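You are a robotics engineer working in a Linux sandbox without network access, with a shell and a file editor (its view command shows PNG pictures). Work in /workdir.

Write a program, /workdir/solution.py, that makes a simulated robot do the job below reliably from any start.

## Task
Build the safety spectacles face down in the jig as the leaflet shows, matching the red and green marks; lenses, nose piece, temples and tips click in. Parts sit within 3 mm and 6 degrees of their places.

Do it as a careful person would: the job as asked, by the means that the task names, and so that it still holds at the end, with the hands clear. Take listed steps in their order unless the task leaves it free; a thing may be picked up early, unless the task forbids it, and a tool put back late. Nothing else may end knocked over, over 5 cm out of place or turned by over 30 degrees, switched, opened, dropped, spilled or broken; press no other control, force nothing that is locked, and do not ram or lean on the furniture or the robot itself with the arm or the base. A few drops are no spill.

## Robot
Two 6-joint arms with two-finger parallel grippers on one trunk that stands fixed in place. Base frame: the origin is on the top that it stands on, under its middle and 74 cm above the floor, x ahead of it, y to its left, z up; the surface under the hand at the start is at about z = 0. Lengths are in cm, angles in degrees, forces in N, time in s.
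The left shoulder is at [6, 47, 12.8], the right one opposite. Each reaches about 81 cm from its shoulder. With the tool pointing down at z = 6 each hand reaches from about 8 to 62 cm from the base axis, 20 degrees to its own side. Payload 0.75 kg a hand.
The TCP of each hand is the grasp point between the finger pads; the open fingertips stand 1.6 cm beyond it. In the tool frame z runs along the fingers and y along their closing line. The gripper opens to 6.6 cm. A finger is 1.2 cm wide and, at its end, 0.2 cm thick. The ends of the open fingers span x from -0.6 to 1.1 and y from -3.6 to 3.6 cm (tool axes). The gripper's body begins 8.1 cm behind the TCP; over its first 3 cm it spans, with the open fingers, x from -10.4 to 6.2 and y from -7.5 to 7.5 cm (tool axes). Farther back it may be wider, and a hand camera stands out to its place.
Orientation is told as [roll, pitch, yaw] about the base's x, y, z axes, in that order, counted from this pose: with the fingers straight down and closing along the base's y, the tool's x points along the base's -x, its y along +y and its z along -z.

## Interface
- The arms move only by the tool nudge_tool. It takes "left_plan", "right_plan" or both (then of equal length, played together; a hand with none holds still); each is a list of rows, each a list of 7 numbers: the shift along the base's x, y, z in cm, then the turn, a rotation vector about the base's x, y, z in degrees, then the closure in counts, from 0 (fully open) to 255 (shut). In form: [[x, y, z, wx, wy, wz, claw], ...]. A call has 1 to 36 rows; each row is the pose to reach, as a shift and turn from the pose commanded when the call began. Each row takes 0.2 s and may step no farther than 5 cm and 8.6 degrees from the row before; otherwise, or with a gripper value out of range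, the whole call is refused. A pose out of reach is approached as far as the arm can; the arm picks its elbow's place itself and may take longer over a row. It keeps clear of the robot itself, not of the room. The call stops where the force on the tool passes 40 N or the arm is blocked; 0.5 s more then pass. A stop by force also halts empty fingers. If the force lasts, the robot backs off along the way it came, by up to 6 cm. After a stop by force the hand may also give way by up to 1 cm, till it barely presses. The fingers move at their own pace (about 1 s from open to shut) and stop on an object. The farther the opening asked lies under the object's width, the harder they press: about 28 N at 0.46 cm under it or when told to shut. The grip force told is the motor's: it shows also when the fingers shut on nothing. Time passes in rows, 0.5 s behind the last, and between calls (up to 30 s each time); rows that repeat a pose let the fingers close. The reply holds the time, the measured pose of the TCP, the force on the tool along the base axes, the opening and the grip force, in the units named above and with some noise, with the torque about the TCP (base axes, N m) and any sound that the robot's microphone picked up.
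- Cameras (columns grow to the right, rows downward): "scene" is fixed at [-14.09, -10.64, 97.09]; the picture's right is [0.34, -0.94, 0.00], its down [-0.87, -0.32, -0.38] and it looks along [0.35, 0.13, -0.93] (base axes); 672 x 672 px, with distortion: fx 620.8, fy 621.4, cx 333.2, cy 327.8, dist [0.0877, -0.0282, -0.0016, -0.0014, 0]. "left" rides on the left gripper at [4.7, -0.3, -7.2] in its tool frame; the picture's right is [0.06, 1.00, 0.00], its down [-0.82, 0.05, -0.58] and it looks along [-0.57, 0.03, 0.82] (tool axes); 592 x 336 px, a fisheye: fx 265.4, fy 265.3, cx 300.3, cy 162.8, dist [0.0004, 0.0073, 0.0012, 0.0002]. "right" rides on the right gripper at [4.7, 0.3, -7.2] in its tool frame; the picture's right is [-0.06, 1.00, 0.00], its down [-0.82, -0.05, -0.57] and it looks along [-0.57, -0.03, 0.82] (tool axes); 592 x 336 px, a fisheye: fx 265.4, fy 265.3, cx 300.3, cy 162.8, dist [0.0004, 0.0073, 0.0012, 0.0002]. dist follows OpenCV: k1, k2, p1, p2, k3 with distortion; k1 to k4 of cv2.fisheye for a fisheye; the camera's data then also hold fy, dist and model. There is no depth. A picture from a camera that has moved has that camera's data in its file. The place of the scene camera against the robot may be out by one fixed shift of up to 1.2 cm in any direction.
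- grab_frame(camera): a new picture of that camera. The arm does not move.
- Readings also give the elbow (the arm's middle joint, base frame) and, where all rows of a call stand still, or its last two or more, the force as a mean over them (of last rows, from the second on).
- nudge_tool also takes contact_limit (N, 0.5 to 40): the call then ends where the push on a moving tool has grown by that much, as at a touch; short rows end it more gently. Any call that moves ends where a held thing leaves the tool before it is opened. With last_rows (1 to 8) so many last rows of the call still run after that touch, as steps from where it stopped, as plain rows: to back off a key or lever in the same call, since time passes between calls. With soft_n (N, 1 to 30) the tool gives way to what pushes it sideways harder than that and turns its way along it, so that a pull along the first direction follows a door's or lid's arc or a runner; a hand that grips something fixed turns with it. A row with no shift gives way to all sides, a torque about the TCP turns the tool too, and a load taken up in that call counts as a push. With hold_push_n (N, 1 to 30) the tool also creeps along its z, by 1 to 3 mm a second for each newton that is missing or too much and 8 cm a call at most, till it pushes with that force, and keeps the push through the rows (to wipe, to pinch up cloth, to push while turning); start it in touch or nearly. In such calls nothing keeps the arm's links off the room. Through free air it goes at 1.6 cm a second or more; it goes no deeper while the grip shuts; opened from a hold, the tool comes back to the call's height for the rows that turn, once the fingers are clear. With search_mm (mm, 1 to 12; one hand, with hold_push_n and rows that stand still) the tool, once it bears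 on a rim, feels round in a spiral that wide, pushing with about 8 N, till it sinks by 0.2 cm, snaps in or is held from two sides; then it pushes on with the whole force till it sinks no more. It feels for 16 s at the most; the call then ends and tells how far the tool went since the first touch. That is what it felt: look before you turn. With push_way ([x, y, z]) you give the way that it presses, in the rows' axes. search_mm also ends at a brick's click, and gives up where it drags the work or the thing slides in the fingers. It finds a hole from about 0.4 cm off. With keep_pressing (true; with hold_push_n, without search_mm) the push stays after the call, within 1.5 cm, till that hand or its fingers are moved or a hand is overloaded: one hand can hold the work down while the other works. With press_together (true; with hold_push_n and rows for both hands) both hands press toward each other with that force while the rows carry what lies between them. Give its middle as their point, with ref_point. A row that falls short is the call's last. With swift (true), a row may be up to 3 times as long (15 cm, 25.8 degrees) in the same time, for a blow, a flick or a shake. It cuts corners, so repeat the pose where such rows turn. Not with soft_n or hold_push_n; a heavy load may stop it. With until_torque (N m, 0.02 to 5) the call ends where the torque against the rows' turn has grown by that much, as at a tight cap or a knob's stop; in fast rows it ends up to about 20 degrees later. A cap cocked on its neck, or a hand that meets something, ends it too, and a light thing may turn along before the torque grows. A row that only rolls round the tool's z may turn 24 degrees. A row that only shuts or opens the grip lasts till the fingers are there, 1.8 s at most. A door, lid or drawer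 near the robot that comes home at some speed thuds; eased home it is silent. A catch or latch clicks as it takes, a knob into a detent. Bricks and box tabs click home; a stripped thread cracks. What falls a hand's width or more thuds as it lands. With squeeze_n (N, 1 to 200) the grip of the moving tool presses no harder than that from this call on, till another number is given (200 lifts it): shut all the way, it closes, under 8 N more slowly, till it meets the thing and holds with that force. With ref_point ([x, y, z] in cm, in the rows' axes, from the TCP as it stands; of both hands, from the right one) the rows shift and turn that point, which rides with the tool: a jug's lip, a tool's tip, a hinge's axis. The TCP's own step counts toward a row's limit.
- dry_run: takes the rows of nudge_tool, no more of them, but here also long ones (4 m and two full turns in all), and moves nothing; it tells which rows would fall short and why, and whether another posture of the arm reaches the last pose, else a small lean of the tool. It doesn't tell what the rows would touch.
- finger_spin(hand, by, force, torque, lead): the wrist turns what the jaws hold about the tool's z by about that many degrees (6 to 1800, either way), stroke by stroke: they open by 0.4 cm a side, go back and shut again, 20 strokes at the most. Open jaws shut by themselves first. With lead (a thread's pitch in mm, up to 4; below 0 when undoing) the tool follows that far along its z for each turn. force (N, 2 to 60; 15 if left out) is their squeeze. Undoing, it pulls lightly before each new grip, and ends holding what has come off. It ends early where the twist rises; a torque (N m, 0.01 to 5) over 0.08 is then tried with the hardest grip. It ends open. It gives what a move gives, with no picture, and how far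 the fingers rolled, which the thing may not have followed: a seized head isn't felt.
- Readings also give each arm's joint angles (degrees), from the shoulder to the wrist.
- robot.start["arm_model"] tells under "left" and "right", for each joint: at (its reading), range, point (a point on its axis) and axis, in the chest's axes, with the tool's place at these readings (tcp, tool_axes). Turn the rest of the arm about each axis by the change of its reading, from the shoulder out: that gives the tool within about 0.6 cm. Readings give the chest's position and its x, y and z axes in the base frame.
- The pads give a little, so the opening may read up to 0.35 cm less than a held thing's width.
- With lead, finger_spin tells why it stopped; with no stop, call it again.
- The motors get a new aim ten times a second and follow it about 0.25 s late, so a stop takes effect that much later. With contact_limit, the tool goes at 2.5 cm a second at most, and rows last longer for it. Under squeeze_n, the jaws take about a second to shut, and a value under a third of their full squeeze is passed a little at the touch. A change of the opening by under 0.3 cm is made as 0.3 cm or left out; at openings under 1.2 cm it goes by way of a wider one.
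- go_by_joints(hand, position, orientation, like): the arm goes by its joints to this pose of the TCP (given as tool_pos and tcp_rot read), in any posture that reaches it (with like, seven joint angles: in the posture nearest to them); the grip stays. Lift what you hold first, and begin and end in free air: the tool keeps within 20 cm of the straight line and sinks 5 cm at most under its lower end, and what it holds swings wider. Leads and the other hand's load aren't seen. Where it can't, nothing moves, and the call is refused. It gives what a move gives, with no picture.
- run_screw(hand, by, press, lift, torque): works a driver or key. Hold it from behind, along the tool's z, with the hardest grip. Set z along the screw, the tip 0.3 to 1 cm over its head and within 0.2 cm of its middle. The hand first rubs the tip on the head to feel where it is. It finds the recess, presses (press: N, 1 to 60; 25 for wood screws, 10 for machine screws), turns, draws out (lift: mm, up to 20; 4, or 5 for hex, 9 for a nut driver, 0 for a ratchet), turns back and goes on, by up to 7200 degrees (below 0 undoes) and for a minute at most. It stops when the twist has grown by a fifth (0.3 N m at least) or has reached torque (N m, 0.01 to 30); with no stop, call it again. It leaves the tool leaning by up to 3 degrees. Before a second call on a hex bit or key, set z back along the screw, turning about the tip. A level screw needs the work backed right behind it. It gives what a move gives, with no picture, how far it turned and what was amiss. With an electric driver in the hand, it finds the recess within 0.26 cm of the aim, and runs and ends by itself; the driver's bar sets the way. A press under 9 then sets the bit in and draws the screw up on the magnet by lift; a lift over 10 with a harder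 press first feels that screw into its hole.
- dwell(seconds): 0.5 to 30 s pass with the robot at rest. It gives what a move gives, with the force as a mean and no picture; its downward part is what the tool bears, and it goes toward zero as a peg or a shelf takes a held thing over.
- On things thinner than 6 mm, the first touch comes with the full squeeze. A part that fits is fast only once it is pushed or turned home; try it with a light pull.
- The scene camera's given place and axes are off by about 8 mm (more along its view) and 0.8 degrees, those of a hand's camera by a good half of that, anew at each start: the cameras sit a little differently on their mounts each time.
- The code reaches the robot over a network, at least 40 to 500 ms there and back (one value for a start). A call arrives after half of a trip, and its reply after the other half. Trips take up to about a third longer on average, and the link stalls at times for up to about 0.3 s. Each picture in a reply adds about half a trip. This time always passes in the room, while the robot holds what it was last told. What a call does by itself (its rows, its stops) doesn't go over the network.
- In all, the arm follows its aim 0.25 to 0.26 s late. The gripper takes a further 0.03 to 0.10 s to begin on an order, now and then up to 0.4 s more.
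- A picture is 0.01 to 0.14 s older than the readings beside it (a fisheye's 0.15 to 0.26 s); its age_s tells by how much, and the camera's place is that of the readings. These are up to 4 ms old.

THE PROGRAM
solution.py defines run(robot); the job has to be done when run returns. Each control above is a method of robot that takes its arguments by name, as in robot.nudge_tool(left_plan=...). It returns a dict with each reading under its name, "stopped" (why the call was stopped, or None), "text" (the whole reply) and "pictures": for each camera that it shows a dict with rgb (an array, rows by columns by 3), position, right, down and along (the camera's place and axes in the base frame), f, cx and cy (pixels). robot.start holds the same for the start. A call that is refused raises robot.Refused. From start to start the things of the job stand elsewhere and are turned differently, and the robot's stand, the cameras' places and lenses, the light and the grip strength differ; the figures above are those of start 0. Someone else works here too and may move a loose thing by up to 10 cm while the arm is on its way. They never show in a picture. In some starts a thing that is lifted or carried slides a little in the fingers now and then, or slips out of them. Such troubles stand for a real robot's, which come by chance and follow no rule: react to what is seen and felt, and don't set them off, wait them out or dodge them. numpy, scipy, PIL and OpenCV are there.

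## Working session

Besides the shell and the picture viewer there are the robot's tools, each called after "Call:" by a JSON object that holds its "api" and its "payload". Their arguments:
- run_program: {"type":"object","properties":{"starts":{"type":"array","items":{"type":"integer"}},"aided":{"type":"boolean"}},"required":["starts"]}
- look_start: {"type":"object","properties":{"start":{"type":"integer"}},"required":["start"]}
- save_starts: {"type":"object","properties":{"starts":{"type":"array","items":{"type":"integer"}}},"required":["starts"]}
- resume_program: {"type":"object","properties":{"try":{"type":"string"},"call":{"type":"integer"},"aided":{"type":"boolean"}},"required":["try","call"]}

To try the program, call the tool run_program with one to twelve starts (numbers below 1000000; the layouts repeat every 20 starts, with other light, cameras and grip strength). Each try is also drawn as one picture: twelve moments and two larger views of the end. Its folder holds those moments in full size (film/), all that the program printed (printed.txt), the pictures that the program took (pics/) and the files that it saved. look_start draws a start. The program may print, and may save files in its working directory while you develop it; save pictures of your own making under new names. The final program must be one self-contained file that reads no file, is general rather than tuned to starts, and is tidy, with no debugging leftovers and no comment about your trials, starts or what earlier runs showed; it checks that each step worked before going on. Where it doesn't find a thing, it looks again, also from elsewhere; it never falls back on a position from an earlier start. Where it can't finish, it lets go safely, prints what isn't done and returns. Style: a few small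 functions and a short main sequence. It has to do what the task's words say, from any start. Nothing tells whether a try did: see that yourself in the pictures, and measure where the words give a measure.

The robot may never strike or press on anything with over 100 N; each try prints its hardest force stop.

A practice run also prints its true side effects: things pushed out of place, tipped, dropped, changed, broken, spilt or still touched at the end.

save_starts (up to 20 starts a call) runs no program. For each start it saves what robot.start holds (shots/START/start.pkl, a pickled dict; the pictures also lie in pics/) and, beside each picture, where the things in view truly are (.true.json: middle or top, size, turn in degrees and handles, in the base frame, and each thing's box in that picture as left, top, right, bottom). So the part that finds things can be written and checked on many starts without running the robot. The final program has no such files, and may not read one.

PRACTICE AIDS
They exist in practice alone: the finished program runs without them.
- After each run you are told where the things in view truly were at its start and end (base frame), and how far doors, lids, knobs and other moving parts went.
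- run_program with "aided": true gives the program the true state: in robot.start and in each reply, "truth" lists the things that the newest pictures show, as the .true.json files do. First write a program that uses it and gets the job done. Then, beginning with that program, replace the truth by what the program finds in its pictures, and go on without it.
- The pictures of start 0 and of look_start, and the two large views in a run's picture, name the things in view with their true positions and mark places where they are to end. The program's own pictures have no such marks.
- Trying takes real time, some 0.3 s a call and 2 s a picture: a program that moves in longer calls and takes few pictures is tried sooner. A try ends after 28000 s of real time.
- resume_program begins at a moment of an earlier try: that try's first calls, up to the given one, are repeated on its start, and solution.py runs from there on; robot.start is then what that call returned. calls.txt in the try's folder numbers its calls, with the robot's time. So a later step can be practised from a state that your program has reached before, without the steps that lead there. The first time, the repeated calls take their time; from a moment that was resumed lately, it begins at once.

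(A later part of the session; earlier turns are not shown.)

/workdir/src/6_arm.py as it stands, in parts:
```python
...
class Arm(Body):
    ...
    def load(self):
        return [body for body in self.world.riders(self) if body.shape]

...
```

```bash
cd /workdir; cat src/2_shapes.py src/3_view.py
```

```text
# ---------------------------------------------------------------- solid models

COLOURS = {  # what faces up, what faces sideways
    'table': ((75, 150, 128), (75, 150, 128)), 'white': ((222, 220, 215), (130, 130, 120)),
    'metal': ((215, 215, 228), (120, 125, 130)), 'pin': ((150, 150, 150), (130, 130, 128)),
    'red': ((215, 70, 70),) * 2, 'green': ((70, 165, 90),) * 2, 'blue': ((60, 85, 165), (45, 70, 150)),
    'amber': ((205, 135, 10),) * 2, 'orange': ((200, 95, 20), (185, 85, 15)), 'grey': ((95, 98, 102),) * 2,
    'clear': ((160, 168, 168),) * 2, 'hole': ((35, 38, 50),) * 2, 'post': ((100, 100, 100),) * 2,
    'finger': ((25, 25, 25),) * 2, 'print': ((222, 220, 215), (130, 130, 120))}
MATERIALS = list(COLOURS)
SIDES = {'red': 1, 'green': -1}


def features(rgb):
    """Brightness and two hues, all little touched by exposure."""
    g = np.log(np.asarray(rgb, np.float32) + 25)
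    return np.stack([g @ np.float32([.3, .55, .15]), g[..., 0] - g[..., 1], g[..., 2] - g[..., 1]], -1)


LOOKS = features([c for pair in COLOURS.values() for c in pair])


class Shape:
    """Convex solids, each (material, corners, spacing of the samples on its edges; 0 if it only hides things)."""

    def __init__(self, solids, berth=0):
        self.berth = berth  # how much wider the hands take it to be
        hulls = [ConvexHull(corners) for _, corners, _ in solids]
        faces = [h.equations[np.unique(h.equations.round(5), axis=0, return_index=True)[1]] for h in hulls]
        self.planes = np.tile([0., 0, 0, -1], (len(solids), max(map(len, faces)), 1))
        for planes, own in zip(self.planes, faces):
            planes[:len(own)] = own
        self.materials = np.array([MATERIALS.index(s[0]) for s in solids])
        self.centres = np.array([(h.min_bound + h.max_bound) / 2 for h in hulls])
        self.radii = np.array([norm(h.points - c).max() for h, c in zip(hulls, self.centres)])
        wire = np.array([row[:3] for hull, radius in zip(hulls, self.radii) for row in self.samples(hull, .3 + radius / 15)])
        self.wire = np.vstack([wire[np.unique((wire / .3).round(), axis=0, return_index=True)[1]]] + [h.points for h in hulls])
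        rows = np.reshape([[*row, material] for hull, solid, material in zip(hulls, solids, self.materials)
                           if solid[2] for row in self.samples(hull, solid[2])], (-1, 13))
        self.points, self.spans, self.normals = rows[:, :3], rows[:, 3:6], rows[:, 6:12].reshape(-1, 2, 3)
        self.edge_materials = rows[:, 12].astype(int)

    @staticmethod
    def samples(hull, spacing):
        """Points along the edges, each with its piece of edge and the normals of the faces that meet there."""
        normals = hull.equations[:, :3]
        for i, triangle in enumerate(hull.simplices):
            for k, j in enumerate(hull.neighbors[i]):
                if j > i and normals[i] @ normals[j] < .9999:
                    a, b = hull.points[np.delete(triangle, k)]
                    n = max(1, round(norm(b - a) / spacing))
                    for m in range(n):
                        yield [*(a + (b - a) * (m + .5) / n), *((b - a) / n), *normals[i], *normals[j]]

    def fill(self, random):
        """Points spread through the shape, and their materials."""
        points = random.uniform(self.wire.min(0), self.wire.max(0), (12000, 3))
        materials = np.full(len(points), -1)
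        for planes, material in zip(self.planes, self.materials):
            materials[(points @ planes[:, :3].T + planes[:, 3]).max(1) < 0] = material
        return points[materials >= 0][:1200], materials[materials >= 0][:1200]

    def cast(self, eye, rays, up):
        """For rays in the shape's frame: the distance to the first hit and the index of its looks."""
        centres = self.centres - eye
        along = rays @ centres.T
        ray, solid = np.nonzero(((centres ** 2).sum(1) - along ** 2 < self.radii ** 2) & (along > -self.radii))
        normals = self.planes[solid, :, :3]
        slope = np.einsum('pfk,pk->pf', normals, rays[ray]) + 1e-15
        t = -(self.planes[..., :3] @ eye + self.planes[..., 3])[solid] / slope
        entries = np.where(slope < 0, t, -np.inf)
        face, entry = entries.argmax(1), entries.max(1)
        hit = np.nonzero((entry > 0) & (entry < np.where(slope > 0, t, np.inf).min(1)))[0]
        hit = hit[np.argsort(-entry[hit])]
        depth, label = np.full(len(rays), np.inf), np.zeros(len(rays), int)
        depth[ray[hit]] = entry[hit]
        label[ray[hit]] = 2 * self.materials[solid[hit]] + (normals[hit, face[hit]] @ up < .6)
        return depth, label


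class Bulk:
    """Shapes at their poses, taken together to tell how near other things come."""

    def __init__(self, solids):
        most = max(shape.planes.shape[1] for shape, _ in solids)
        self.planes = np.vstack([np.pad(shape.planes, ((0, 0), (0, most - shape.planes.shape[1]), (0, 0)), 'edge') @ inv(T)
                                 - (0, 0, 0, shape.berth) for shape, T in solids])
        self.centres = np.vstack([apply(T, shape.centres) for shape, T in solids])
        self.radii = np.concatenate([shape.radii + shape.berth for shape, _ in solids])
        self.wire = np.vstack([apply(T, shape.wire) for shape, T in solids])

    def distance(self, points, far):
        point, solid = np.nonzero(cdist(points, self.centres) < self.radii + far)
        return np.einsum('pfk,pk->pf', self.planes[solid], np.c_[points, np.ones(len(points))][point]).max(1).min(initial=far)

    def room(self, other, T, far=1.):
        """The gap to the other bulk at pose T, up to `far`."""
        return min(self.distance(apply(T, other.wire), far), other.distance(apply(inv(T), self.wire), far))


def box(xs, ys, zs, at=(0, 0)):
    return np.array([(x + at[0], y + at[1], z) for x in xs for y in ys for z in zs], float)


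def slab(half_x, half_y, zs, at=(0, 0)):
    return box((-half_x, half_x), (-half_y, half_y), zs, at)


def prism(outline, zs):
    return np.array([(x, y, z) for x, y in outline for z in zs])


def plate(profile, half_y):
    return np.array([(x, y, z) for x, z in profile for y in (-half_y, half_y)])


def outline(radii, at=(0, 0), side=1):
    angles = np.linspace(0, 2 * np.pi, len(radii), endpoint=False)
    return np.c_[radii * np.cos(angles), side * np.sin(angles) * radii] + at


def disc(radius, zs, at):
    return prism(outline(np.full(14, radius), at), zs)


LENS_RADII = np.array([1.95, 2.06, 2.33, 2.62, 2.63, 2.54, 2.62, 2.59, 2.3, 2.02,
                       1.94, 2., 2.05, 2.05, 2.07, 2.2, 2.56, 2.57, 2.32, 2.06])
RIM_Y, SOCKET_X, SOCKET_Y, BRIDGE_X = 3.7, 1., 7.21, .95


def bench_shape():
    """The table with the jig and the two trays beside it, about the middle of the jig's foot."""
    solids = [('table', slab(70, 90, (-9, -.02)), 0), ('metal', slab(4.96, 11, (-.01, .79)), .7),
              ('white', slab(3.77, 9.43, (.79, 3.01)), .5),
              ('white', slab(8.99, 9.5, (-.01, 1.4), (1, 25.02)), .7), ('white', slab(8, 10, (-.01, 1.43), (0, -25.02)), .7),
              ('hole', slab(.3, .3, (1.3, 1.432), (-3, -30.02)), .15)]
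    for colour, side in SIDES.items():
        solids += [(colour, disc(.56, (2.9, 3.02), (-2.59, 8.52 * side)), .3),
                   ('post', disc(1., (1.4, 2.6), (6, 25.02 + 5 * side)), 0)]
        for x, y in ((2.69, 5), (-2.67, 5), (1.02, 8.17)):
            pin = np.vstack([disc(.295, (3, 3.49), (x, y * side)), disc(.2, (3.62,), (x, y * side))])
            solids.append(('pin', pin, .2))
    return Shape(solids)


def leaflet_shape():
    """About the middle of its front edge."""
    return Shape([('print', plate([(0, 0), (0, .6), (15.2, 26.5), (15.9, 26.2), (1, 0)], 21), 1)], 1.5)


def stand_shape():
    """The robot's mast and the feet of its arms."""
    solids = [disc(5.5, (0, 3), (0, 0)), disc(3.5, (0, 60), (0, 0))]
    for y in (-47, 47):
        solids += [disc(11.5, (0, 2), (6, y)), disc(7, (0, 16), (6, y))]
    return Shape([('finger', solid, 0) for solid in solids])


def frame_shape():
    solids = [('blue', slab(.63, .9, (0, .59), (BRIDGE_X, 0)), .15), ('hole', slab(.3, .3, (.3, .592), (BRIDGE_X, 0)), .1)]
    for colour, side in SIDES.items():
        socket = (SOCKET_X, SOCKET_Y * side)
        solids += [('blue', slab(.78, .595, (0, 1.095), socket), .15), ('hole', slab(.37, .2, (.5, 1.097), socket), .1),
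                   (colour, disc(.19, (1.09, 1.105), (1.58, SOCKET_Y * side)), .1),
                   ('blue', slab(.68, .2, (0, .5), (SOCKET_X, 6.5 * side)), 0)]
        outer, wall, ledge = (outline(LENS_RADII + more, (0, RIM_Y * side), side) for more in (.45, .1, -.15))
        for k in range(len(outer)):
            solids += [('blue', prism([outer[k - 1], outer[k], wall[k - 1], wall[k]], (0, .55)), .3),
                       ('blue', prism([ledge[k - 1], ledge[k], wall[k - 1], wall[k]], (0, .22)), .3)]
    return Shape(solids)


def lens_shape(colour):
    side = SIDES[colour]
    return Shape([('amber', prism(outline(LENS_RADII, side=side), (.05, .44)), .3),
                  (colour, disc(.41, (.3, .45), (.2, .63 * side)), .2)])


def nose_shape():
    """About the middle of the block's underside, with the peg below it."""
    prong = plate([(0, -.05), (0, .9), (-1.09, 1.33), (-1.92, .81), (-1.85, -.07)], .18)
    prong = apply(pose((-.54, .57, 0), (0, 0, -19)), prong)
    return Shape([('grey', slab(.57, .76, (0, .9)), .1), ('grey', slab(.26, .26, (-.52, 0)), .1),
                  ('grey', prong, .1), ('grey', prong * [1, -1, 1], .1)])


def temple_shape(colour):
    return Shape([('pin', slab(.32, .15, (0, .8)), .1), ('blue', slab(.44, .195, (.8, 4.43)), .2),
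                  (colour, slab(.44, .195, (4.43, 5.63)), .15),
                  ('blue', np.vstack([slab(.44, .195, (5.63,)), slab(.27, .14, (11.2,))]), .2)])


def shield_shape():
    wing = [(-.63, .33), (-.63, 3.62), (-1.58, 3.51), (-2.8, 2.6), (-3.39, 1.19), (-3.39, .33)]
    return Shape([('clear', slab(.63, .39, (0, 2.16)), .15), ('clear', plate(wing, .12), .15)])


def tip_shape():
    bend = [(-.505, 2.59), (.505, 2.59), (-1.45, 5.24), (-1.99, 5.26), (-2.28, 4.9), (-2.25, 4.56)]
    return Shape([('orange', slab(.505, .305, (0, 2.59)), .15), ('orange', plate(bend, .305), .15)])


def finger_shape(side):
    """In the tool frame, with the gripper shut."""
    end, waist = box((-.18, .83), (-.01, .11), (1.7,)), box((-1.7, 1.68), (.42, 1.92), (-2.5,))
    waist[:, 0] += (waist[:, 0] > 0) * (waist[:, 1] < 1) * .4
    root = box((-3, 3.2), (.5, 3.2), (-4.6, -6.5))
    return Shape([('finger', np.vstack([end, waist]) * [1, side, 1], .25), ('finger', np.vstack([waist, root]) * [1, side, 1], 0)])


def gripper_shape():
    """What lies behind the fingers: camera, rail, a second camera's bracket and the wrist."""
    return Shape([('finger', solid, 0) for solid in (
        box((3, 6.2), (-1.7, 1.7), (-9.5, -5.9)), box((-3.5, 3.5), (-7.5, 7.5), (-11.1, -8.1)),
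        box((-3.3, 3.3), (-3.3, 3.3), (-8.1, -6.5)), box((-12, 0), (-3, 3), (-16, -8.1)), slab(4.2, 4.2, (-24, -11)))])

# ---------------------------------------------------------------- pictures

class View:
    """One picture with its lens model; T is the camera's pose as the robot tells it."""

    def __init__(self, picture):
        self.f = np.array([picture['f'], picture.get('fy', picture['f'])], float)
        self.centre = np.array([picture['cx'], picture['cy']], float)
        self.dist = np.array(picture.get('dist', np.zeros(5)), float)
        self.fisheye = picture.get('model') == 'fisheye'
        self.T = pose_from_axes(picture['position'], [picture['right'], picture['down'], picture['along']])
        self.rgb = cv2.GaussianBlur(np.asarray(picture['rgb'], np.float32), (0, 0), .6)
        self.size = np.array(self.rgb.shape[1::-1])

    def stretch(self, r):
        """How far out in the picture a ray lies, against how far out it would without distortion."""
        k = self.dist
        return np.polyval([*k[3::-1], 1] if self.fisheye else [k[4], k[1], k[0], 1], np.minimum(r, 1.5) ** 2)

    def project(self, points):
        """The pixels of points in the camera's frame."""
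        r, z = norm(points[..., :2]) + 1e-12, points[..., 2]
        out = np.arctan2(r, z) if self.fisheye else r / np.maximum(z, 1e-3)
        return points[..., :2] * (out * self.stretch(out) / r)[..., None] * self.f + self.centre

    def rays(self, pixels):
        flat = (pixels - self.centre) / self.f
        seen = out = norm(flat) + 1e-12
        for _ in range(6):
            out = seen / self.stretch(out)
        angle = out if self.fisheye else np.arctan(out)
        return np.c_[flat * (np.sin(angle) / seen)[:, None], np.cos(angle)]

    def shows(self, pixels):
        inside = ((pixels > 4) & (pixels < self.size - 5)).all(-1)
        return inside & (norm(pixels - self.centre) < 285) if self.fisheye else inside

    def cast(self, scene, eye, pixels):
        """Depth and looks of what the scene, a list of (shape, pose), shows at these pixels."""
        rays = self.rays(pixels) @ eye[:3, :3].T
        depth, label = np.full(len(rays), np.inf), np.zeros(len(rays), int)
        for shape, T in scene:
            own_depth, own_label = shape.cast(apply(inv(T), eye[:3, 3]), rays @ T[:3, :3], T[2, :3])
            label = np.where(own_depth < depth, own_label, label)
            depth = np.minimum(depth, own_depth)
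        return depth, label

    def edges(self, shape, T, scene, eye):
        """The samples on the shape's edges that should show: point, normal in the picture, change of looks, weight."""
        facing = np.einsum('nsk,nk->ns', shape.normals, apply(inv(T), eye[:3, 3]) - shape.points) > 0
        up = shape.normals @ T[2, :3] > .6
        i = np.nonzero((facing[:, 0] != facing[:, 1]) | (facing.all(1) & (up[:, 0] != up[:, 1])))[0]
        to_camera = inv(eye) @ T
        i = i[self.shows(self.project(apply(to_camera, shape.points[i])))]
        points, spans = apply(to_camera, shape.points[i]), shape.spans[i] @ to_camera[:3, :3].T
        pixels = self.project(points)
        along = self.project(points + spans / 2) - self.project(points - spans / 2)
        length = norm(along) + 1e-12
        across = along[:, ::-1] * [-1, 1] / length[:, None]
        probes = np.vstack([pixels + s * across for s in (-.05, .05, -1.6, 1.6)])
        depth, label = (a.reshape(4, -1) for a in self.cast(scene, eye, probes))
        change = LOOKS[label[1]] - LOOKS[label[0]]
        own = label // 2 == shape.edge_materials[i]
        good = own[:2].any(0) & (depth[:2].min(0) > norm(points) - .12) & (norm(change) > .24)
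        good &= (norm(LOOKS[label[:2]] - LOOKS[label[2:]]) < .2).all(0)
        good &= (own | (label // 2 != MATERIALS.index('finger'))).all(0)
        good &= ~((shape.points[i, 2] == -.01) & (shape.spans[i, 2] == 0))  # a foot's edge lies in its own shadow
        return shape.points[i][good], across[good], change[good], np.minimum(length[good] / 5, 1)

    def locate(self, pixels, across, change, reach):
        """How far along each normal the picture shows that change of looks, and how clearly (0 to 1)."""
        offsets = np.arange(-2 * round(reach) - 2, 2 * round(reach) + 3) / 2
        profile = 0
        for aside in (-.8, 0, .8):
            at = (pixels + aside * across[:, ::-1] * [1, -1])[:, None] + offsets[:, None] * across[:, None]
            profile = profile + cv2.remap(self.rgb, at.astype(np.float32), None, cv2.INTER_LINEAR,
                                          borderMode=cv2.BORDER_REPLICATE) / 3
        looks, offsets, n = features(profile), offsets[1:-1], np.arange(len(pixels))
        match = np.einsum('nsk,nk->ns', looks[:, 2:] - looks[:, :-2], change) / (change ** 2).sum(1)[:, None]
        peak = (match[:, 1:-1] >= match[:, :-2]) & (match[:, 1:-1] > match[:, 2:])
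        score = peak * np.minimum(match[:, 1:-1], .3) * np.exp(-.5 * (offsets[1:-1] / (reach + .5)) ** 2)
        k = score.argmax(1) + 1
        clear = (score.max(1) > 0) * (match[n, k] > .07) * np.minimum(match[n, k] / .2, 1)
        slope = profile[:, 2:] - profile[:, :-2]
        steepness = np.einsum('nsk,nk->ns', slope, slope[n, k])
        near = np.clip(k[:, None] + np.arange(-2, 3), 1, len(offsets) - 2)
        k = near[n, steepness[n[:, None], near].argmax(1)]
        before, middle, after = (steepness[n, k + d] for d in (-1, 0, 1))
        return offsets[k] + np.clip((before - after) / np.minimum(before - 2 * middle + after, -1e-9) / 4, -.5, .5), clear

    def contrast(self, pixels, across, change, blur):
        """For each set of pixels, how well the blurred picture shows the changes of looks there (1: fully)."""
        looks = cv2.GaussianBlur(features(self.rgb), (0, 0), blur)
        ahead, behind = (cv2.remap(looks, (pixels + s * blur * across).astype(np.float32), None, cv2.INTER_NEAREST)
                         for s in (1, -1))
        match = np.einsum('tnk,nk->tn', ahead - behind, change) / (change ** 2).sum(1) / .68
        return (match.clip(-.3, 1) * self.shows(pixels)).mean(1)
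```

```bash
cd /workdir; cat src/4_world.py src/5_find.py dev/dbg.py dev/mk.sh dev/m0.py dev/emb.py dev/off.py dev/ov.py
```

```text
# ---------------------------------------------------------------- where things are

class Body:
    """Something with a pose T; its error is a twist in the base frame, held at `slot` in the world's state."""

    def __init__(self, world, name, T, shape=None):
        self.name, self.T, self.shape = name, T, shape
        self.slot = slice(len(world.cov), len(world.cov) + 6)
        self.base = None  # what it rides on
        self.tracked = True  # whether pictures are searched for its edges
        self.match = None  # the share of its edges that the last picture bore out
        world.cov = np.pad(world.cov, (0, 6))
        world.bodies.append(self)

    def correct(self, twist):
        self.T = screw(twist) @ self.T

    def solids(self):
        return [(self.shape, self.T)] if self.shape else []


class World:
    def __init__(self):
        self.bodies, self.cov = [], np.zeros((0, 0))
        self.random = np.random.default_rng(0)

    def riders(self, body):
        """The body and all that moves with it."""
        return [body] + [r for b in self.bodies if b.base is body for r in self.riders(b)]

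    def put(self, body, base, T):
        """Starts the body anew at pose T, as well known as its base."""
        body.base, body.T = base, T
        self.cov[body.slot] = self.cov[base.slot]
        self.cov[:, body.slot] = self.cov[:, base.slot]
        return body

    def loosen(self, body, shift, turn, about=None):
        """Admits that the body may have moved by about so much (cm, degrees) in the frame `about`, or its own."""
        spread = np.r_[np.broadcast_to(shift, 3), np.radians(np.broadcast_to(turn, 3))]
        effect = np.zeros((len(self.cov), 6))
        for rider in self.riders(body):
            effect[rider.slot] = adjoint(body.T if about is None else about) * spread
        self.cov += effect @ effect.T

    def move(self, body, step, cause=None, effect=None):
        """Moves the body and its riders; `effect` tells how the error of `cause` shows in that step."""
        change = np.eye(len(self.cov))
        for rider in self.riders(body):
            rider.T = step @ rider.T
            change[rider.slot, rider.slot] = adjoint(step)
            if cause:
                change[rider.slot, cause.slot] = effect
        self.cov = change @ self.cov @ change.T

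    def scene(self):
        return [solid for body in self.bodies for solid in body.solids()]

    def obstacles(self, but):
        return Bulk([(body.shape, body.T) for body in self.bodies if body.shape and body not in self.riders(but)])

    def sight(self, view, camera, body):
        """The body's visible edge samples, with how they move in the picture with the state; None if too few."""
        parts = [(apply(T, edges[0]), *edges[1:]) for shape, T in body.solids()
                 for edges in [view.edges(shape, T, self.scene(), camera.T)]]
        if sum(len(p[0]) for p in parts) < 8:
            return None
        points, across, change, weight = map(np.concatenate, zip(*parts))
        to_camera = inv(camera.T)
        pixels = view.project(apply(to_camera, points))
        pull = np.array([((view.project(apply(to_camera, points + d)) - pixels) * across).sum(1)
                         for d in np.eye(3) * 1e-4]).T * 1e4
        slope = np.zeros((len(points), len(self.cov)))
        slope[:, body.slot] = np.c_[pull, np.cross(points, pull)]
        slope[:, camera.slot] -= slope[:, body.slot]
        return points, pixels, across, change, weight, slope

    def spread(self, slope):
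        """How many pixels the less certain samples may be off."""
        return np.percentile(np.einsum('ni,ni->n', slope @ self.cov, slope), 80) ** .5

    def posterior(self, slope, weight):
        return np.linalg.solve(np.eye(len(self.cov)) + self.cov @ (slope.T * weight) @ slope, self.cov)

    def correct(self, errors):
        for body in self.bodies:
            body.correct(errors[body.slot])

    def search(self, view, camera, body):
        """Draws poses for a body whose place in the picture is too uncertain to follow its edges, and keeps the best."""
        points, pixels, across, change, weight, slope = self.sight(view, camera, body)
        few = self.random.permutation(len(points))[:150]
        pick = np.eye(len(self.cov))[body.slot] - np.eye(len(self.cov))[camera.slot]
        prior = pick @ self.cov @ pick.T
        middle, blur = points.mean(0), np.clip(self.spread(slope) / 4, 2, 8)
        twists = self.random.multivariate_normal(np.zeros(6), prior * 1.5, 4000, check_valid='ignore')
        for _ in range(4):
            turns = Rotation.from_rotvec(twists[:, 3:]).as_matrix()
            moved = (points[few] - middle) @ turns.transpose(0, 2, 1) + (
                middle + twists[:, :3] + np.cross(twists[:, 3:], middle))[:, None]
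            score = view.contrast(view.project(apply(inv(camera.T), moved)), across[few], change[few], blur)
            best = twists[np.argsort(-score)[:25]]
            scatter = .3 * np.cov(best.T) + prior * (blur / self.spread(slope) / 2) ** 2
            twists = np.repeat(best, 40, 0) + self.random.multivariate_normal(np.zeros(6), scatter, 1000, check_valid='ignore')
            blur = max(2, blur * .65)
        self.correct(self.cov @ pick.T @ np.linalg.solve(prior + 1e-12 * np.eye(6), best[0]))
        self.cov = self.posterior(slope, np.full(len(points), 1.5 / len(points)))

    def fit(self, view, camera, bodies):
        """Corrects all poses by how the edges of these bodies lie in the picture."""
        for body in bodies:
            body.match = None
        for body in bodies:
            sight = self.sight(view, camera, body)
            if sight and self.spread(sight[-1]) > 5:
                self.search(view, camera, body)
        total, reach = np.zeros(len(self.cov)), {}
        for narrowing in (1, .6, .3, 0):
            rows = []
            for body in bodies:
                if sight := self.sight(view, camera, body):
                    _, pixels, across, change, weight, slope = sight
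                    wide = max(2, narrowing * reach.setdefault(body, np.clip(2 + 2.5 * self.spread(slope), 3, 12)))
                    miss, clear = view.locate(pixels, across, change, wide)
                    body.match = np.average((abs(miss) < 1) & (clear > 0), weights=weight)
                    belief = 1 if narrowing else np.clip((body.match - .4) / .3, 0, 1)
                    rows.append((slope, miss, weight * clear * belief, np.full(len(miss), wide / 4)))
            if not rows:
                return
            slope, miss, weight, scale = map(np.concatenate, zip(*rows))
            step = np.zeros(len(total))
            for softening in (3, 1.5, 1):
                trust = weight / (1 + ((miss - slope @ step) / scale / softening) ** 2)
                cov = self.posterior(slope, trust)
                step = cov @ (slope.T * trust) @ (miss + slope @ total) - total
            self.correct(step)
            total += step
        self.cov = (cov + cov.T) / 2

    def remember(self):
        return self.cov.copy(), [dict(vars(body)) for body in self.bodies]

    def recall(self, memory):
        self.cov = memory[0].copy()
        for body, state in zip(self.bodies, memory[1]):
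            vars(body).update(state)

    def observe(self, view, camera, bodies, doubts):
        """Fits the picture. Where a body in doubt is not borne out, it tries again with that body loosened."""
        before = self.remember()
        self.fit(view, camera, bodies)
        for body, looseness in doubts:
            if body.match is not None and body.match < .72:
                first, match = self.remember(), body.match
                self.recall(before)
                self.loosen(body, *looseness)
                loosened = self.remember()
                self.fit(view, camera, bodies)
                if (body.match or 0) > max(.65, match + .15):
                    before = loosened
                else:
                    self.recall(first)



# ---------------------------------------------------------------- loose parts

RANGES = {  # of the features, once a picture is balanced on the table's mat
    'blue': ((0, -1, .22), (6, .1, 2)), 'amber': ((4.3, .05, -3), (6, 1, -.45)), 'orange': ((4.2, .2, -2), (6, 1, -.3)),
    'grey': ((0, -.26, -.25), (5.15, .12, .22)), 'clear': ((5, -.38, -.15), (5.5, .1, .15)),
    'red': ((4.3, .3, -.4), (6, 2, .4)), 'green': ((4.4, -2, -1), (6, -.2, .1))}
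ALIKE = {'blue': ['blue'], 'amber': ['amber', 'orange'], 'orange': ['amber', 'orange', 'red'],
         'grey': ['grey', 'finger', 'post', 'pin', 'hole'], 'clear': ['clear', 'metal', 'post', 'pin']}


class Patch:
    """A patch of a part's colour in a picture, as a coarse map that outlines can be tried on."""
    CELLS = 44

    def __init__(self, view, eye, place, radius, own, marked, hidden):
        self.view, self.eye, self.place = view, eye, place
        self.pixel = np.argwhere(own).mean(0)[::-1]
        self.area = own.sum() * (norm(place - eye[:3, 3]) / view.f[0]) ** 2
        self.cell = 2.5 * radius * view.f[0] / norm(place - eye[:3, 3]) / self.CELLS
        side = int(self.CELLS * self.cell) + 1
        self.own, self.marked, self.hidden = (
            cv2.resize(cv2.getRectSubPix(np.float32(m), (side, side), self.pixel), (self.CELLS,) * 2,
                       interpolation=cv2.INTER_AREA).ravel() for m in (own, marked, hidden))
        self.cell = side / self.CELLS

    def ray(self, offset=0):
        return self.eye[:3, :3] @ self.view.rays(self.pixel[None] + offset * self.cell)[0]

    def agreement(self, points, marks, offsets):
        """For each set of points, laid on the patch with that offset: how well it covers just the patch (1: fully)."""
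        pixels = self.view.project(apply(inv(self.eye), points))
        cells = (pixels - pixels.mean(1, keepdims=True)) / self.cell + offsets[:, None] + self.CELLS / 2
        cells = cells.astype(int).clip(0, self.CELLS - 1) @ [1, self.CELLS]
        covered = np.zeros((len(points), self.CELLS ** 2), np.float32)
        np.put_along_axis(covered, cells, 1, 1)
        cover = covered @ (self.own - (1 - self.own) * (1 - self.hidden)) / self.own.sum()
        return cover + .1 * self.marked[cells[:, marks]].sum(1) / max(1, marks.sum())


def patches(world, view, camera, part):
    """What the picture shows in the part's colours and of about its size, and no known thing accounts for."""
    pixels = np.indices(view.size)[:, ::2, ::2].T
    depth, label = (cv2.resize(np.float32(a).reshape(pixels.shape[:2]), view.size, interpolation=cv2.INTER_NEAREST)
                    for a in view.cast(world.scene(), camera.T, pixels.reshape(-1, 2)))
    taken = np.isin(label // 2, [MATERIALS.index(m) for m in ALIKE[part.kind.material] + ['print']])
    taken = binary_dilation(taken | (label % 2 == 1) & (part.kind.material in ('grey', 'clear')), iterations=2)
    looks = features(view.rgb)
    mat = looks[(label == 0) & (depth < np.inf) & (looks[..., 1] < -.3)]
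    looks += LOOKS[0] - (np.median(mat, 0) if len(mat) else LOOKS[0])
    shown = {material: cv2.inRange(looks, *limits) > 0 for material, limits in RANGES.items()}
    mask = binary_opening(shown[part.kind.material] & ~taken, np.ones((2, 2)))
    count, blobs = cv2.connectedComponents(np.uint8(binary_dilation(mask, iterations=2)))
    for own in (mask & (blobs == k) for k in range(1, count)):
        if part.kind is LENS:
            own = cv2.fillConvexPoly(np.uint8(own), cv2.convexHull(np.argwhere(own)[:, ::-1]), 1) > 0
        far = min(np.median(depth[own]), 1e3) - .7
        place = apply(camera.T, far * view.rays(np.argwhere(own).mean(0)[None, ::-1])[0])
        marks = {colour: own & shown[colour] for colour in SIDES}
        if part.kind is LENS and max(marks, key=lambda colour: marks[colour].sum()) != part.colour:
            continue
        if part.kind.areas[0] < own.sum() * (far / view.f[0]) ** 2 < part.kind.areas[1] and (abs(place - (26, 0, 0)) < (32, 56, 6)).all():
            yield Patch(view, camera.T, place, part.radius, own, shown.get(part.colour, own),
                        (depth < far - part.radius / 2) | taken)


def crossing(eyes, rays):
    """The point of the last ray that lies nearest to the others."""
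    across = np.eye(3) - rays[:, :, None] * rays[:, None]
    point = np.linalg.solve(across.sum(0), np.einsum('nij,nj->i', across, eyes))
    return eyes[-1] + rays[-1] * (rays[-1] @ (point - eyes[-1]))


def recognise(part, seen, random):
    """The pose in which the part's outline best covers the patches seen of it, and how well."""
    points, materials = part.model.fill(random)
    middle, marks = points.mean(0), np.isin(materials, [MATERIALS.index(m) for m in SIDES])
    eyes = np.array([patch.eye[:3, 3] for patch in seen])
    place = crossing(eyes, np.array([patch.ray() for patch in seen]))

    def rate(turns, offsets):
        moved = (points - middle) @ turns.as_matrix().transpose(0, 2, 1) + place
        return (np.mean([patch.agreement(moved, marks, offsets[:, i]) for i, patch in enumerate(seen)], 0)
                + .02 * turns.as_matrix()[:, 2, 2])

    turns, offsets = Rotation.random(3000, random), np.zeros((3000, len(seen), 2))
    best = np.argsort(-rate(turns, offsets))[:60]
    for spread in (1, .7, .5, .35, .25, .15):
        fresh = np.arange(len(best) * 16) % 16 > 0
        turns, offsets = turns[np.repeat(best, 16)], offsets[np.repeat(best, 16)]
        turns = Rotation.from_rotvec(random.normal(0, .14 * spread, (len(fresh), 3)) * fresh[:, None]) * turns
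        offsets = offsets + random.normal(0, spread, offsets.shape) * fresh[:, None, None]
        scores = rate(turns, offsets)
        best = scores.reshape(-1, 16).argmax(1) + np.arange(0, len(fresh), 16)
        best = best[np.argsort(-scores[best])[:int(.7 * len(best))]]
    T = pose(crossing(eyes, np.array([patch.ray(offset) for patch, offset in zip(seen, offsets[best[0]])])))
    T[:3, :3] = turns[best[0]].as_matrix()
    return T @ pose(-middle), scores[best[0]]

import pickle as _pk, time as _tm, traceback as _tb
np.set_printoptions(precision=2, suppress=True, linewidth=200)
SNAPS = []; CALLS = []; VERBOSE = True; LOG = []; MARKS = {}; TRUTH = {}; CELL = [None]; NOW = [0, 0.]; STATE = None; ONLY = None
def log(*a): LOG.append('%4d %5.0f ' % tuple(NOW) + ' '.join(map(str, a)))
def short(n): return ''.join(x[:3] for x in n.split() if x not in ('side', 'ear'))
def world_state(w): return dict(cov=w.cov.copy(), bodies={b.name: (None if b.T is None else b.T.copy(), getattr(b, 'base', None) and b.base.name, getattr(b, 'angles', None), getattr(b, 'width', None), b.match, b.shape is not None) for b in w.bodies})
def rel(a, b):
    T = inv(a.T if hasattr(a, 'T') and not isinstance(a, np.ndarray) else a) @ (b if isinstance(b, np.ndarray) else b.T)
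    return np.r_[T[:3, 3], Rotation.from_matrix(T[:3, :3]).as_euler('xyz', degrees=True)]
_vinit = View.__init__
def vinit(s, p): _vinit(s, p); s.pic = p
View.__init__ = vinit
def snapping(f):
    def g(w, view, camera, bodies, *a):
        if getattr(w, 'inner', 0): return f(w, view, camera, bodies, *a)
        before = world_state(w); t = _tm.process_time(); w.inner = 1
        try: f(w, view, camera, bodies, *a)
        finally: w.inner = 0
        pic = dict(view.pic); pic['rgb'] = cv2.imencode('.jpg', np.asarray(pic['rgb'], np.uint8), [1, 97, cv2.IMWRITE_JPEG_SAMPLING_FACTOR, cv2.IMWRITE_JPEG_SAMPLING_FACTOR_444])[1]
        SNAPS.append((pic, camera.name, [b.name for b in bodies], before, world_state(w)))
        watch = [d[0] for d in (a[0] if a else [])]
        moved = ''.join(' |%s moved %s' % (short(b.name), rel(inv(before['bodies'][camera.name][0]) @ before['bodies'][b.name][0], inv(camera.T) @ b.T)) for b in dict.fromkeys(watch))
        log('   look', len(SNAPS) - 1, camera.name[:1], '%.1fs' % (_tm.process_time() - t), ' '.join('%s:%.2f' % (short(b.name), b.match) for b in bodies if b.match is not None and (b.match < .6 or b.name in ('bench', 'frame') or b in watch or len(bodies) < 3)), moved)
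    return g
World.fit = snapping(World.fit); World.observe = snapping(World.observe)
class Counted:
    def __init__(s, robot, start=None): s.robot, s.Refused = robot, robot.Refused; s.start = start or robot.start
    def __getattr__(s, k):
        def call(**kw):
            r = getattr(s.robot, k)(**kw); NOW[0] += 1; NOW[1] = r.get('time_s', NOW[1])
            CALLS.append((NOW[0], k, kw, {a: b for a, b in r.items() if a not in ('pictures', 'text', 'truth')}, {n: [p[x] for x in ('position', 'right', 'down', 'along')] for n, p in (r.get('pictures') or {}).items()}))
            for t in r.get('truth') or []: TRUTH[t['name']] = t
            if r.get('heard') or r.get('stopped'): log('   !!', r.get('heard'), r.get('stopped'))
            if 'search_mm' in kw: log('   search', [l for l in r['text'].split('\n') if not l.startswith(('left', 'right', 'chest', 'time', 'truth'))][:3])
            return r
        return call
def mark(c, name):
    extra = {b.name: {k: v for k, v in vars(b).items() if isinstance(v, (np.ndarray, int, float, str, bool, np.floating, np.integer, np.bool_)) and k != 'slot'} for b in c.world.bodies}
    MARKS[name] = (NOW[0], world_state(c.world), extra); log('MARK', name)
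def restore(w, st):
    D = {b.name: b for b in w.bodies}; w.cov = st['cov'].copy()
    for n, (T, base, ang, width, match, known) in st['bodies'].items():
        b = D[n]; b.T = None if T is None else T.copy(); b.base = D.get(base); b.match = match
        if hasattr(b, 'model'): b.shape = b.model if known else None
        if n == 'leaflet': b.shape = (b.shape or leaflet_shape()) if known else None; b.tracked = False
        if ang is not None: b.angles = ang
        if width is not None: b.width = width
    return D
def state_of(a):
    out = []
    for x in a:
        if isinstance(x, Part): out += [short(x.name), rel(x.seat(), x)]
        elif isinstance(x, Hand): out += [x.side[0], 'w%.2f' % x.width, 'F', x.force.round(0), 'lead', x.lead[:3]] + ([rel(x.load()[0].seat(), x.load()[0])] if x.load() and not any(isinstance(y, Part) for y in a) else [])
    return out
def gtext(r): return '%s %s w%.2f open %.1f %s' % (r.hand.side, 'direct' if r.direct else 'STAGE', r.pinch.width, r.opening, rel(np.eye(4), r.T @ pose(PAD) @ DOWN).round(1))
def traced(f, entry=False):
    def g(*a, **k):
        t = _tm.process_time()
        try: r = f(*a, **k)
        except Trouble as e: log(' ', f.__name__, 'TROUBLE', e); raise
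        show = (r.hand.side, 'direct' if r.direct else 'STAGE', 'w', r.pinch.width, 'open %.1f' % r.opening, rel(np.eye(4), r.T @ pose(PAD) @ DOWN), '%.1fs' % (_tm.process_time() - t)) if isinstance(r, Grip) else (rel(np.eye(4), r[0]), '%.2f' % r[1]) if f.__name__ == 'recognise' else (r,) if isinstance(r, (bool, np.bool_)) else ()
        log(' ', f.__name__, *show, *state_of(a), *([np.array(a[-1])] if f.__name__ in ('examine', 'hover') else []), *(['inhand', rel(a[1].T @ a[1].grip.T, r), 'grip', gtext(a[1].grip)] if f.__name__ == 'take' else []))
        return r
    return g
for _n in 'take plug thread press set_down recognise let_go sink'.split():
    if _n in globals(): globals()[_n] = traced(globals()[_n])
Cell.examine = traced(Cell.examine); Hand.sink = traced(Hand.sink)
_go = Hand.go
def go(s, goal, within=.4, *a, **k):
    n = NOW[0]; r = _go(s, goal, within, *a, **k)
    if np.min(within) < .15 or not r: log('   go', r, NOW[0] - n, rel(goal @ pose(PAD), s.T @ pose(PAD)), s.force.round(0))
    return r
Hand.go = go
_mount = mount
def mount(c, part):
    CELL[0] = c; name = short(part.name)
    if ONLY and name not in ONLY: raise SystemExit
    mark(c, name + str(sum(k.startswith(name) for k in MARKS)))
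    try: _mount(c, part)
    except Trouble as e: log('TROUBLE', part.name, e); raise
    finally: log('END', short(part.name), part.done(), rel(part.seat(), part), 'frame', rel(c.frame.seat(), c.frame))
_settle = Cell.settle
def settle(c):
    if not STATE: return _settle(c)
    n, st, extra = RESUME[1]; D = restore(c.world, st); NOW[0] = n
    for name, b in D.items(): vars(b).update(extra[name])
Cell.settle = settle
_run = run
def run(robot):
    global RESUME
    if STATE:
        import base64, zlib
        RESUME = _pk.loads(zlib.decompress(base64.b64decode(STATE)))
    robot = Counted(robot, STATE and RESUME[0])
    try: _run(robot)
    except SystemExit: pass
    except Exception: log(_tb.format_exc()); raise
    finally:
        if CELL[0]:
            for p in CELL[0].parts: log('FINAL', short(p.name), p.done(), rel(p.seat(), p))
        open('log.txt', 'w').write('\n'.join(LOG) + '\n')
        _pk.dump((dict(robot.start), SNAPS), open('snaps.pkl', 'wb')); _pk.dump(CALLS, open('calls.pkl', 'wb')); _pk.dump(MARKS, open('marks.pkl', 'wb')); _pk.dump(TRUTH, open('truth.pkl', 'wb'))
cd /workdir; cat src/*.py dev/dbg.py "$@" > solution.py; python -c "import ast;ast.parse(open('solution.py').read())"
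exec(open('/workdir/dev/off.py').read())
def seq(run):
    start,_=pickle.load(open(f'/workdir/runs/{run}/snaps.pkl','rb')); C=pickle.load(open(f'/workdir/runs/{run}/calls.pkl','rb')); c=Cell(Fake(start)); out={}
    for h in c.hands:
        def ik(T,q):
            for _ in range(4):
                E=h.tool(q)@off; J=adjoint(pose(-E[:3,3]))@h.twists(q); g=gap(T,E); g[3:]=np.radians(g[3:]); q=q+np.linalg.solve(J,g)
            return q
        off=np.eye(4); rows=[]; told=h.told; q=ik(told,h.angles); aim=told.copy(); qa=q.copy()
        for n,k,kw,r,pics in C:
            if k=='nudge_tool' and h.side+'_plan' in kw:
                w=np.array(kw[h.side+'_plan'][-1][:6]); h.read(r)
                A=aim.copy(); A[:3,3]+=w[:3]; A[:3,:3]=Rotation.from_rotvec(w[3:],degrees=True).as_matrix()@aim[:3,:3]
                if r['stopped']: A=h.told.copy()
                q2=ik(h.told,h.angles); qa2=ik(A,h.angles)
                rows.append(dict(n=n,rows=len(kw[h.side+'_plan']),w=w,q0=q,q=q2,a0=qa,a=qa2,F=h.force,d=gap(h.told,told),lead=gap(A,h.told),stop=r['stopped'],J=h.jacobian(),ang=h.angles,tq=r[h.side+'_wrist_torque']))
                told,q,aim,qa=h.told,q2,A,qa2
        out[h.side]=rows
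    return out
if __name__=='__main__':
    R=seq(sys.argv[1])[sys.argv[2]]
    for r in R:
        if int(sys.argv[3])<=r['n']<=int(sys.argv[4]): print(r['n'],r['rows'],'cmd',r['w'][:3],'got',r['d'][:3],'da',np.degrees(r['a']-r['a0']),'dq',np.degrees(r['q']-r['q0']),'a-q',np.degrees(r['a']-r['q']))
import sys,pickle,zlib,base64,numpy as np
run,name=sys.argv[1:3]
start=pickle.load(open(f'/workdir/runs/{run}/snaps.pkl','rb'))[0]; m=pickle.load(open(f'/workdir/runs/{run}/marks.pkl','rb'))[name]
for p in start['pictures'].values(): p['rgb']=np.zeros((8,8,3),np.uint8)
open('/workdir/dev/state.py','w').write('STATE = %r\n'%base64.b64encode(zlib.compress(pickle.dumps((start,m)))))
print('resume',run,'call',m[0])
import glob,sys,pickle,os
sys.path.insert(0,'/workdir/dev')
for f in sorted(glob.glob('/workdir/src/*.py')): exec(compile(open(f).read(),f,'exec'))
exec(open('/workdir/dev/dbg.py').read())
from sheet import sheet
class Fake:
    def __init__(s,start): s.start=start
def overlay(w,view,camera,s=2,bodies=None):
    im=cv2.resize(np.ascontiguousarray(np.asarray(view.pic['rgb'])[...,::-1]),None,fx=s,fy=s,interpolation=cv2.INTER_CUBIC)
    for b in bodies or w.bodies:
        g=b.solids() and w.sight(view,camera,b)
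        if not g: continue
        miss,clear=view.locate(g[1],g[2],g[3],2)
        for p,m,c in zip(g[1],miss,clear): cv2.circle(im,tuple(np.round(((p+.5)*s-.5)*16).astype(int).tolist()),13,(255,0,255) if c>0 and abs(m)<1 else (0,255,255),-1,cv2.LINE_AA,4)
    return im
def snaps(run):
    start,S=pickle.load(open(f'/workdir/runs/{run}/snaps.pkl','rb'))
    for s in S: s[0]['rgb']=cv2.imdecode(s[0]['rgb'],1)
    return start,S
def shot(k): return pickle.load(open(f'/workdir/shots/{k}/start.pkl','rb'))
def truth(k):
    import json; D={}
    for f in glob.glob(f'/workdir/shots/{k}/pics/*.true.json'):
        for t in json.load(open(f))['things']: D.setdefault(t['name'],t)
    return D
exec(open('/workdir/dev/off.py').read())
def load_cell(run):
    start,S=snaps(run); c=Cell(Fake(start)); return c,S
if __name__=='__main__':
    run=sys.argv[1]; cols=int(sys.argv[2]); s=float(sys.argv[3]); crop=[int(x*s) for x in eval(sys.argv[4])] if sys.argv[4]!='-' else None
    c,S=load_cell(run); ims=[]
    for a in sys.argv[5:]:
        k=int(a.strip('br')); pic,cam,names,before,after=S[k]; D=restore(c.world,before if 'b' in a else after); v=View(pic)
        im=overlay(c.world,v,D[cam],s,[c.overhead] if 'r' in a else None)
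        if crop: im=im[crop[1]:crop[3],crop[0]:crop[2]]
        if v.fisheye: im=im[::-1,::-1].copy()
        cv2.putText(im,a+' '+cam[0],(4,16),0,.55,(0,255,255),2); ims.append(im)
    sheet(ims,'/tmp/a.png',cols,1.,rot=False)
```

View /workdir/start0/pics/000_scene.png

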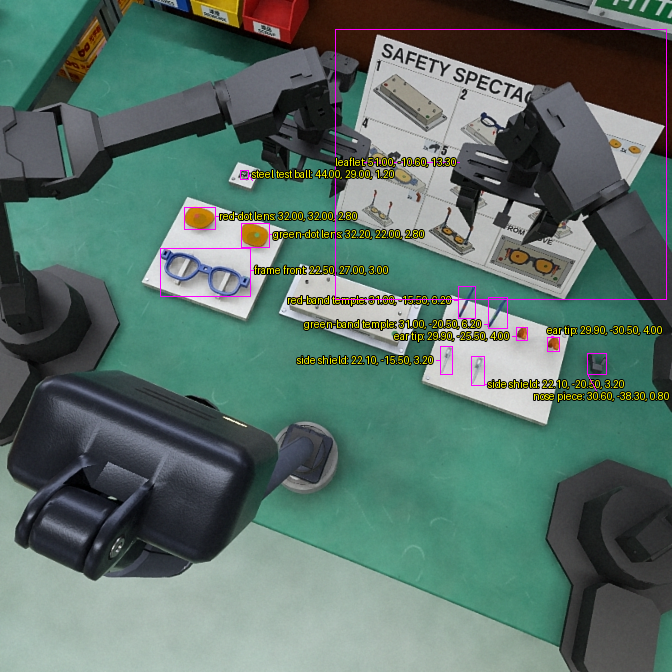

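```bash
cd /workdir; grep -n "MARK\|TROUBLE" runs/023_start0/log.txt | head -60; python - <<'E'
import pickle
C=pickle.load(open('runs/023_start0/calls.pkl','rb'))
print(len(C)); print(C[400])
E
```

```text
7:   0     0 MARK fra0
21:  46    65 MARK redlen0
44: 104   141 MARK grelen0
67: 160   211 MARK nospie0
89: 218   318 MARK gretem0
105: 250   379 MARK fra1
119: 296   442 MARK redtem0
135: 336   507 MARK greshi0
151: 401   592 MARK fra2
165: 445   655 MARK redshi0
224: 700   907 TROUBLE red side shield it does not go in
226: 700   907 MARK redshi1
264: 851  1034 MARK redtip0
319:1076  1250 TROUBLE red side ear tip it does not go in
321:1076  1250 MARK redtip1
374:1277  1412 TROUBLE red side ear tip it does not go in
376:1277  1412 MARK redtip2
433:1538  1625 TROUBLE red side ear tip it does not go in
1541
(401, 'grab_frame', {'camera': 'right'}, {'stopped': None, 'taken': ''}, {'right': [array([ 23.1 , -14.35,  13.96]), array([-0.9584,  0.2837,  0.0294]), array([0.1051, 0.2556, 0.961 ]), array([ 0.2652,  0.9242, -0.2749])]})
```

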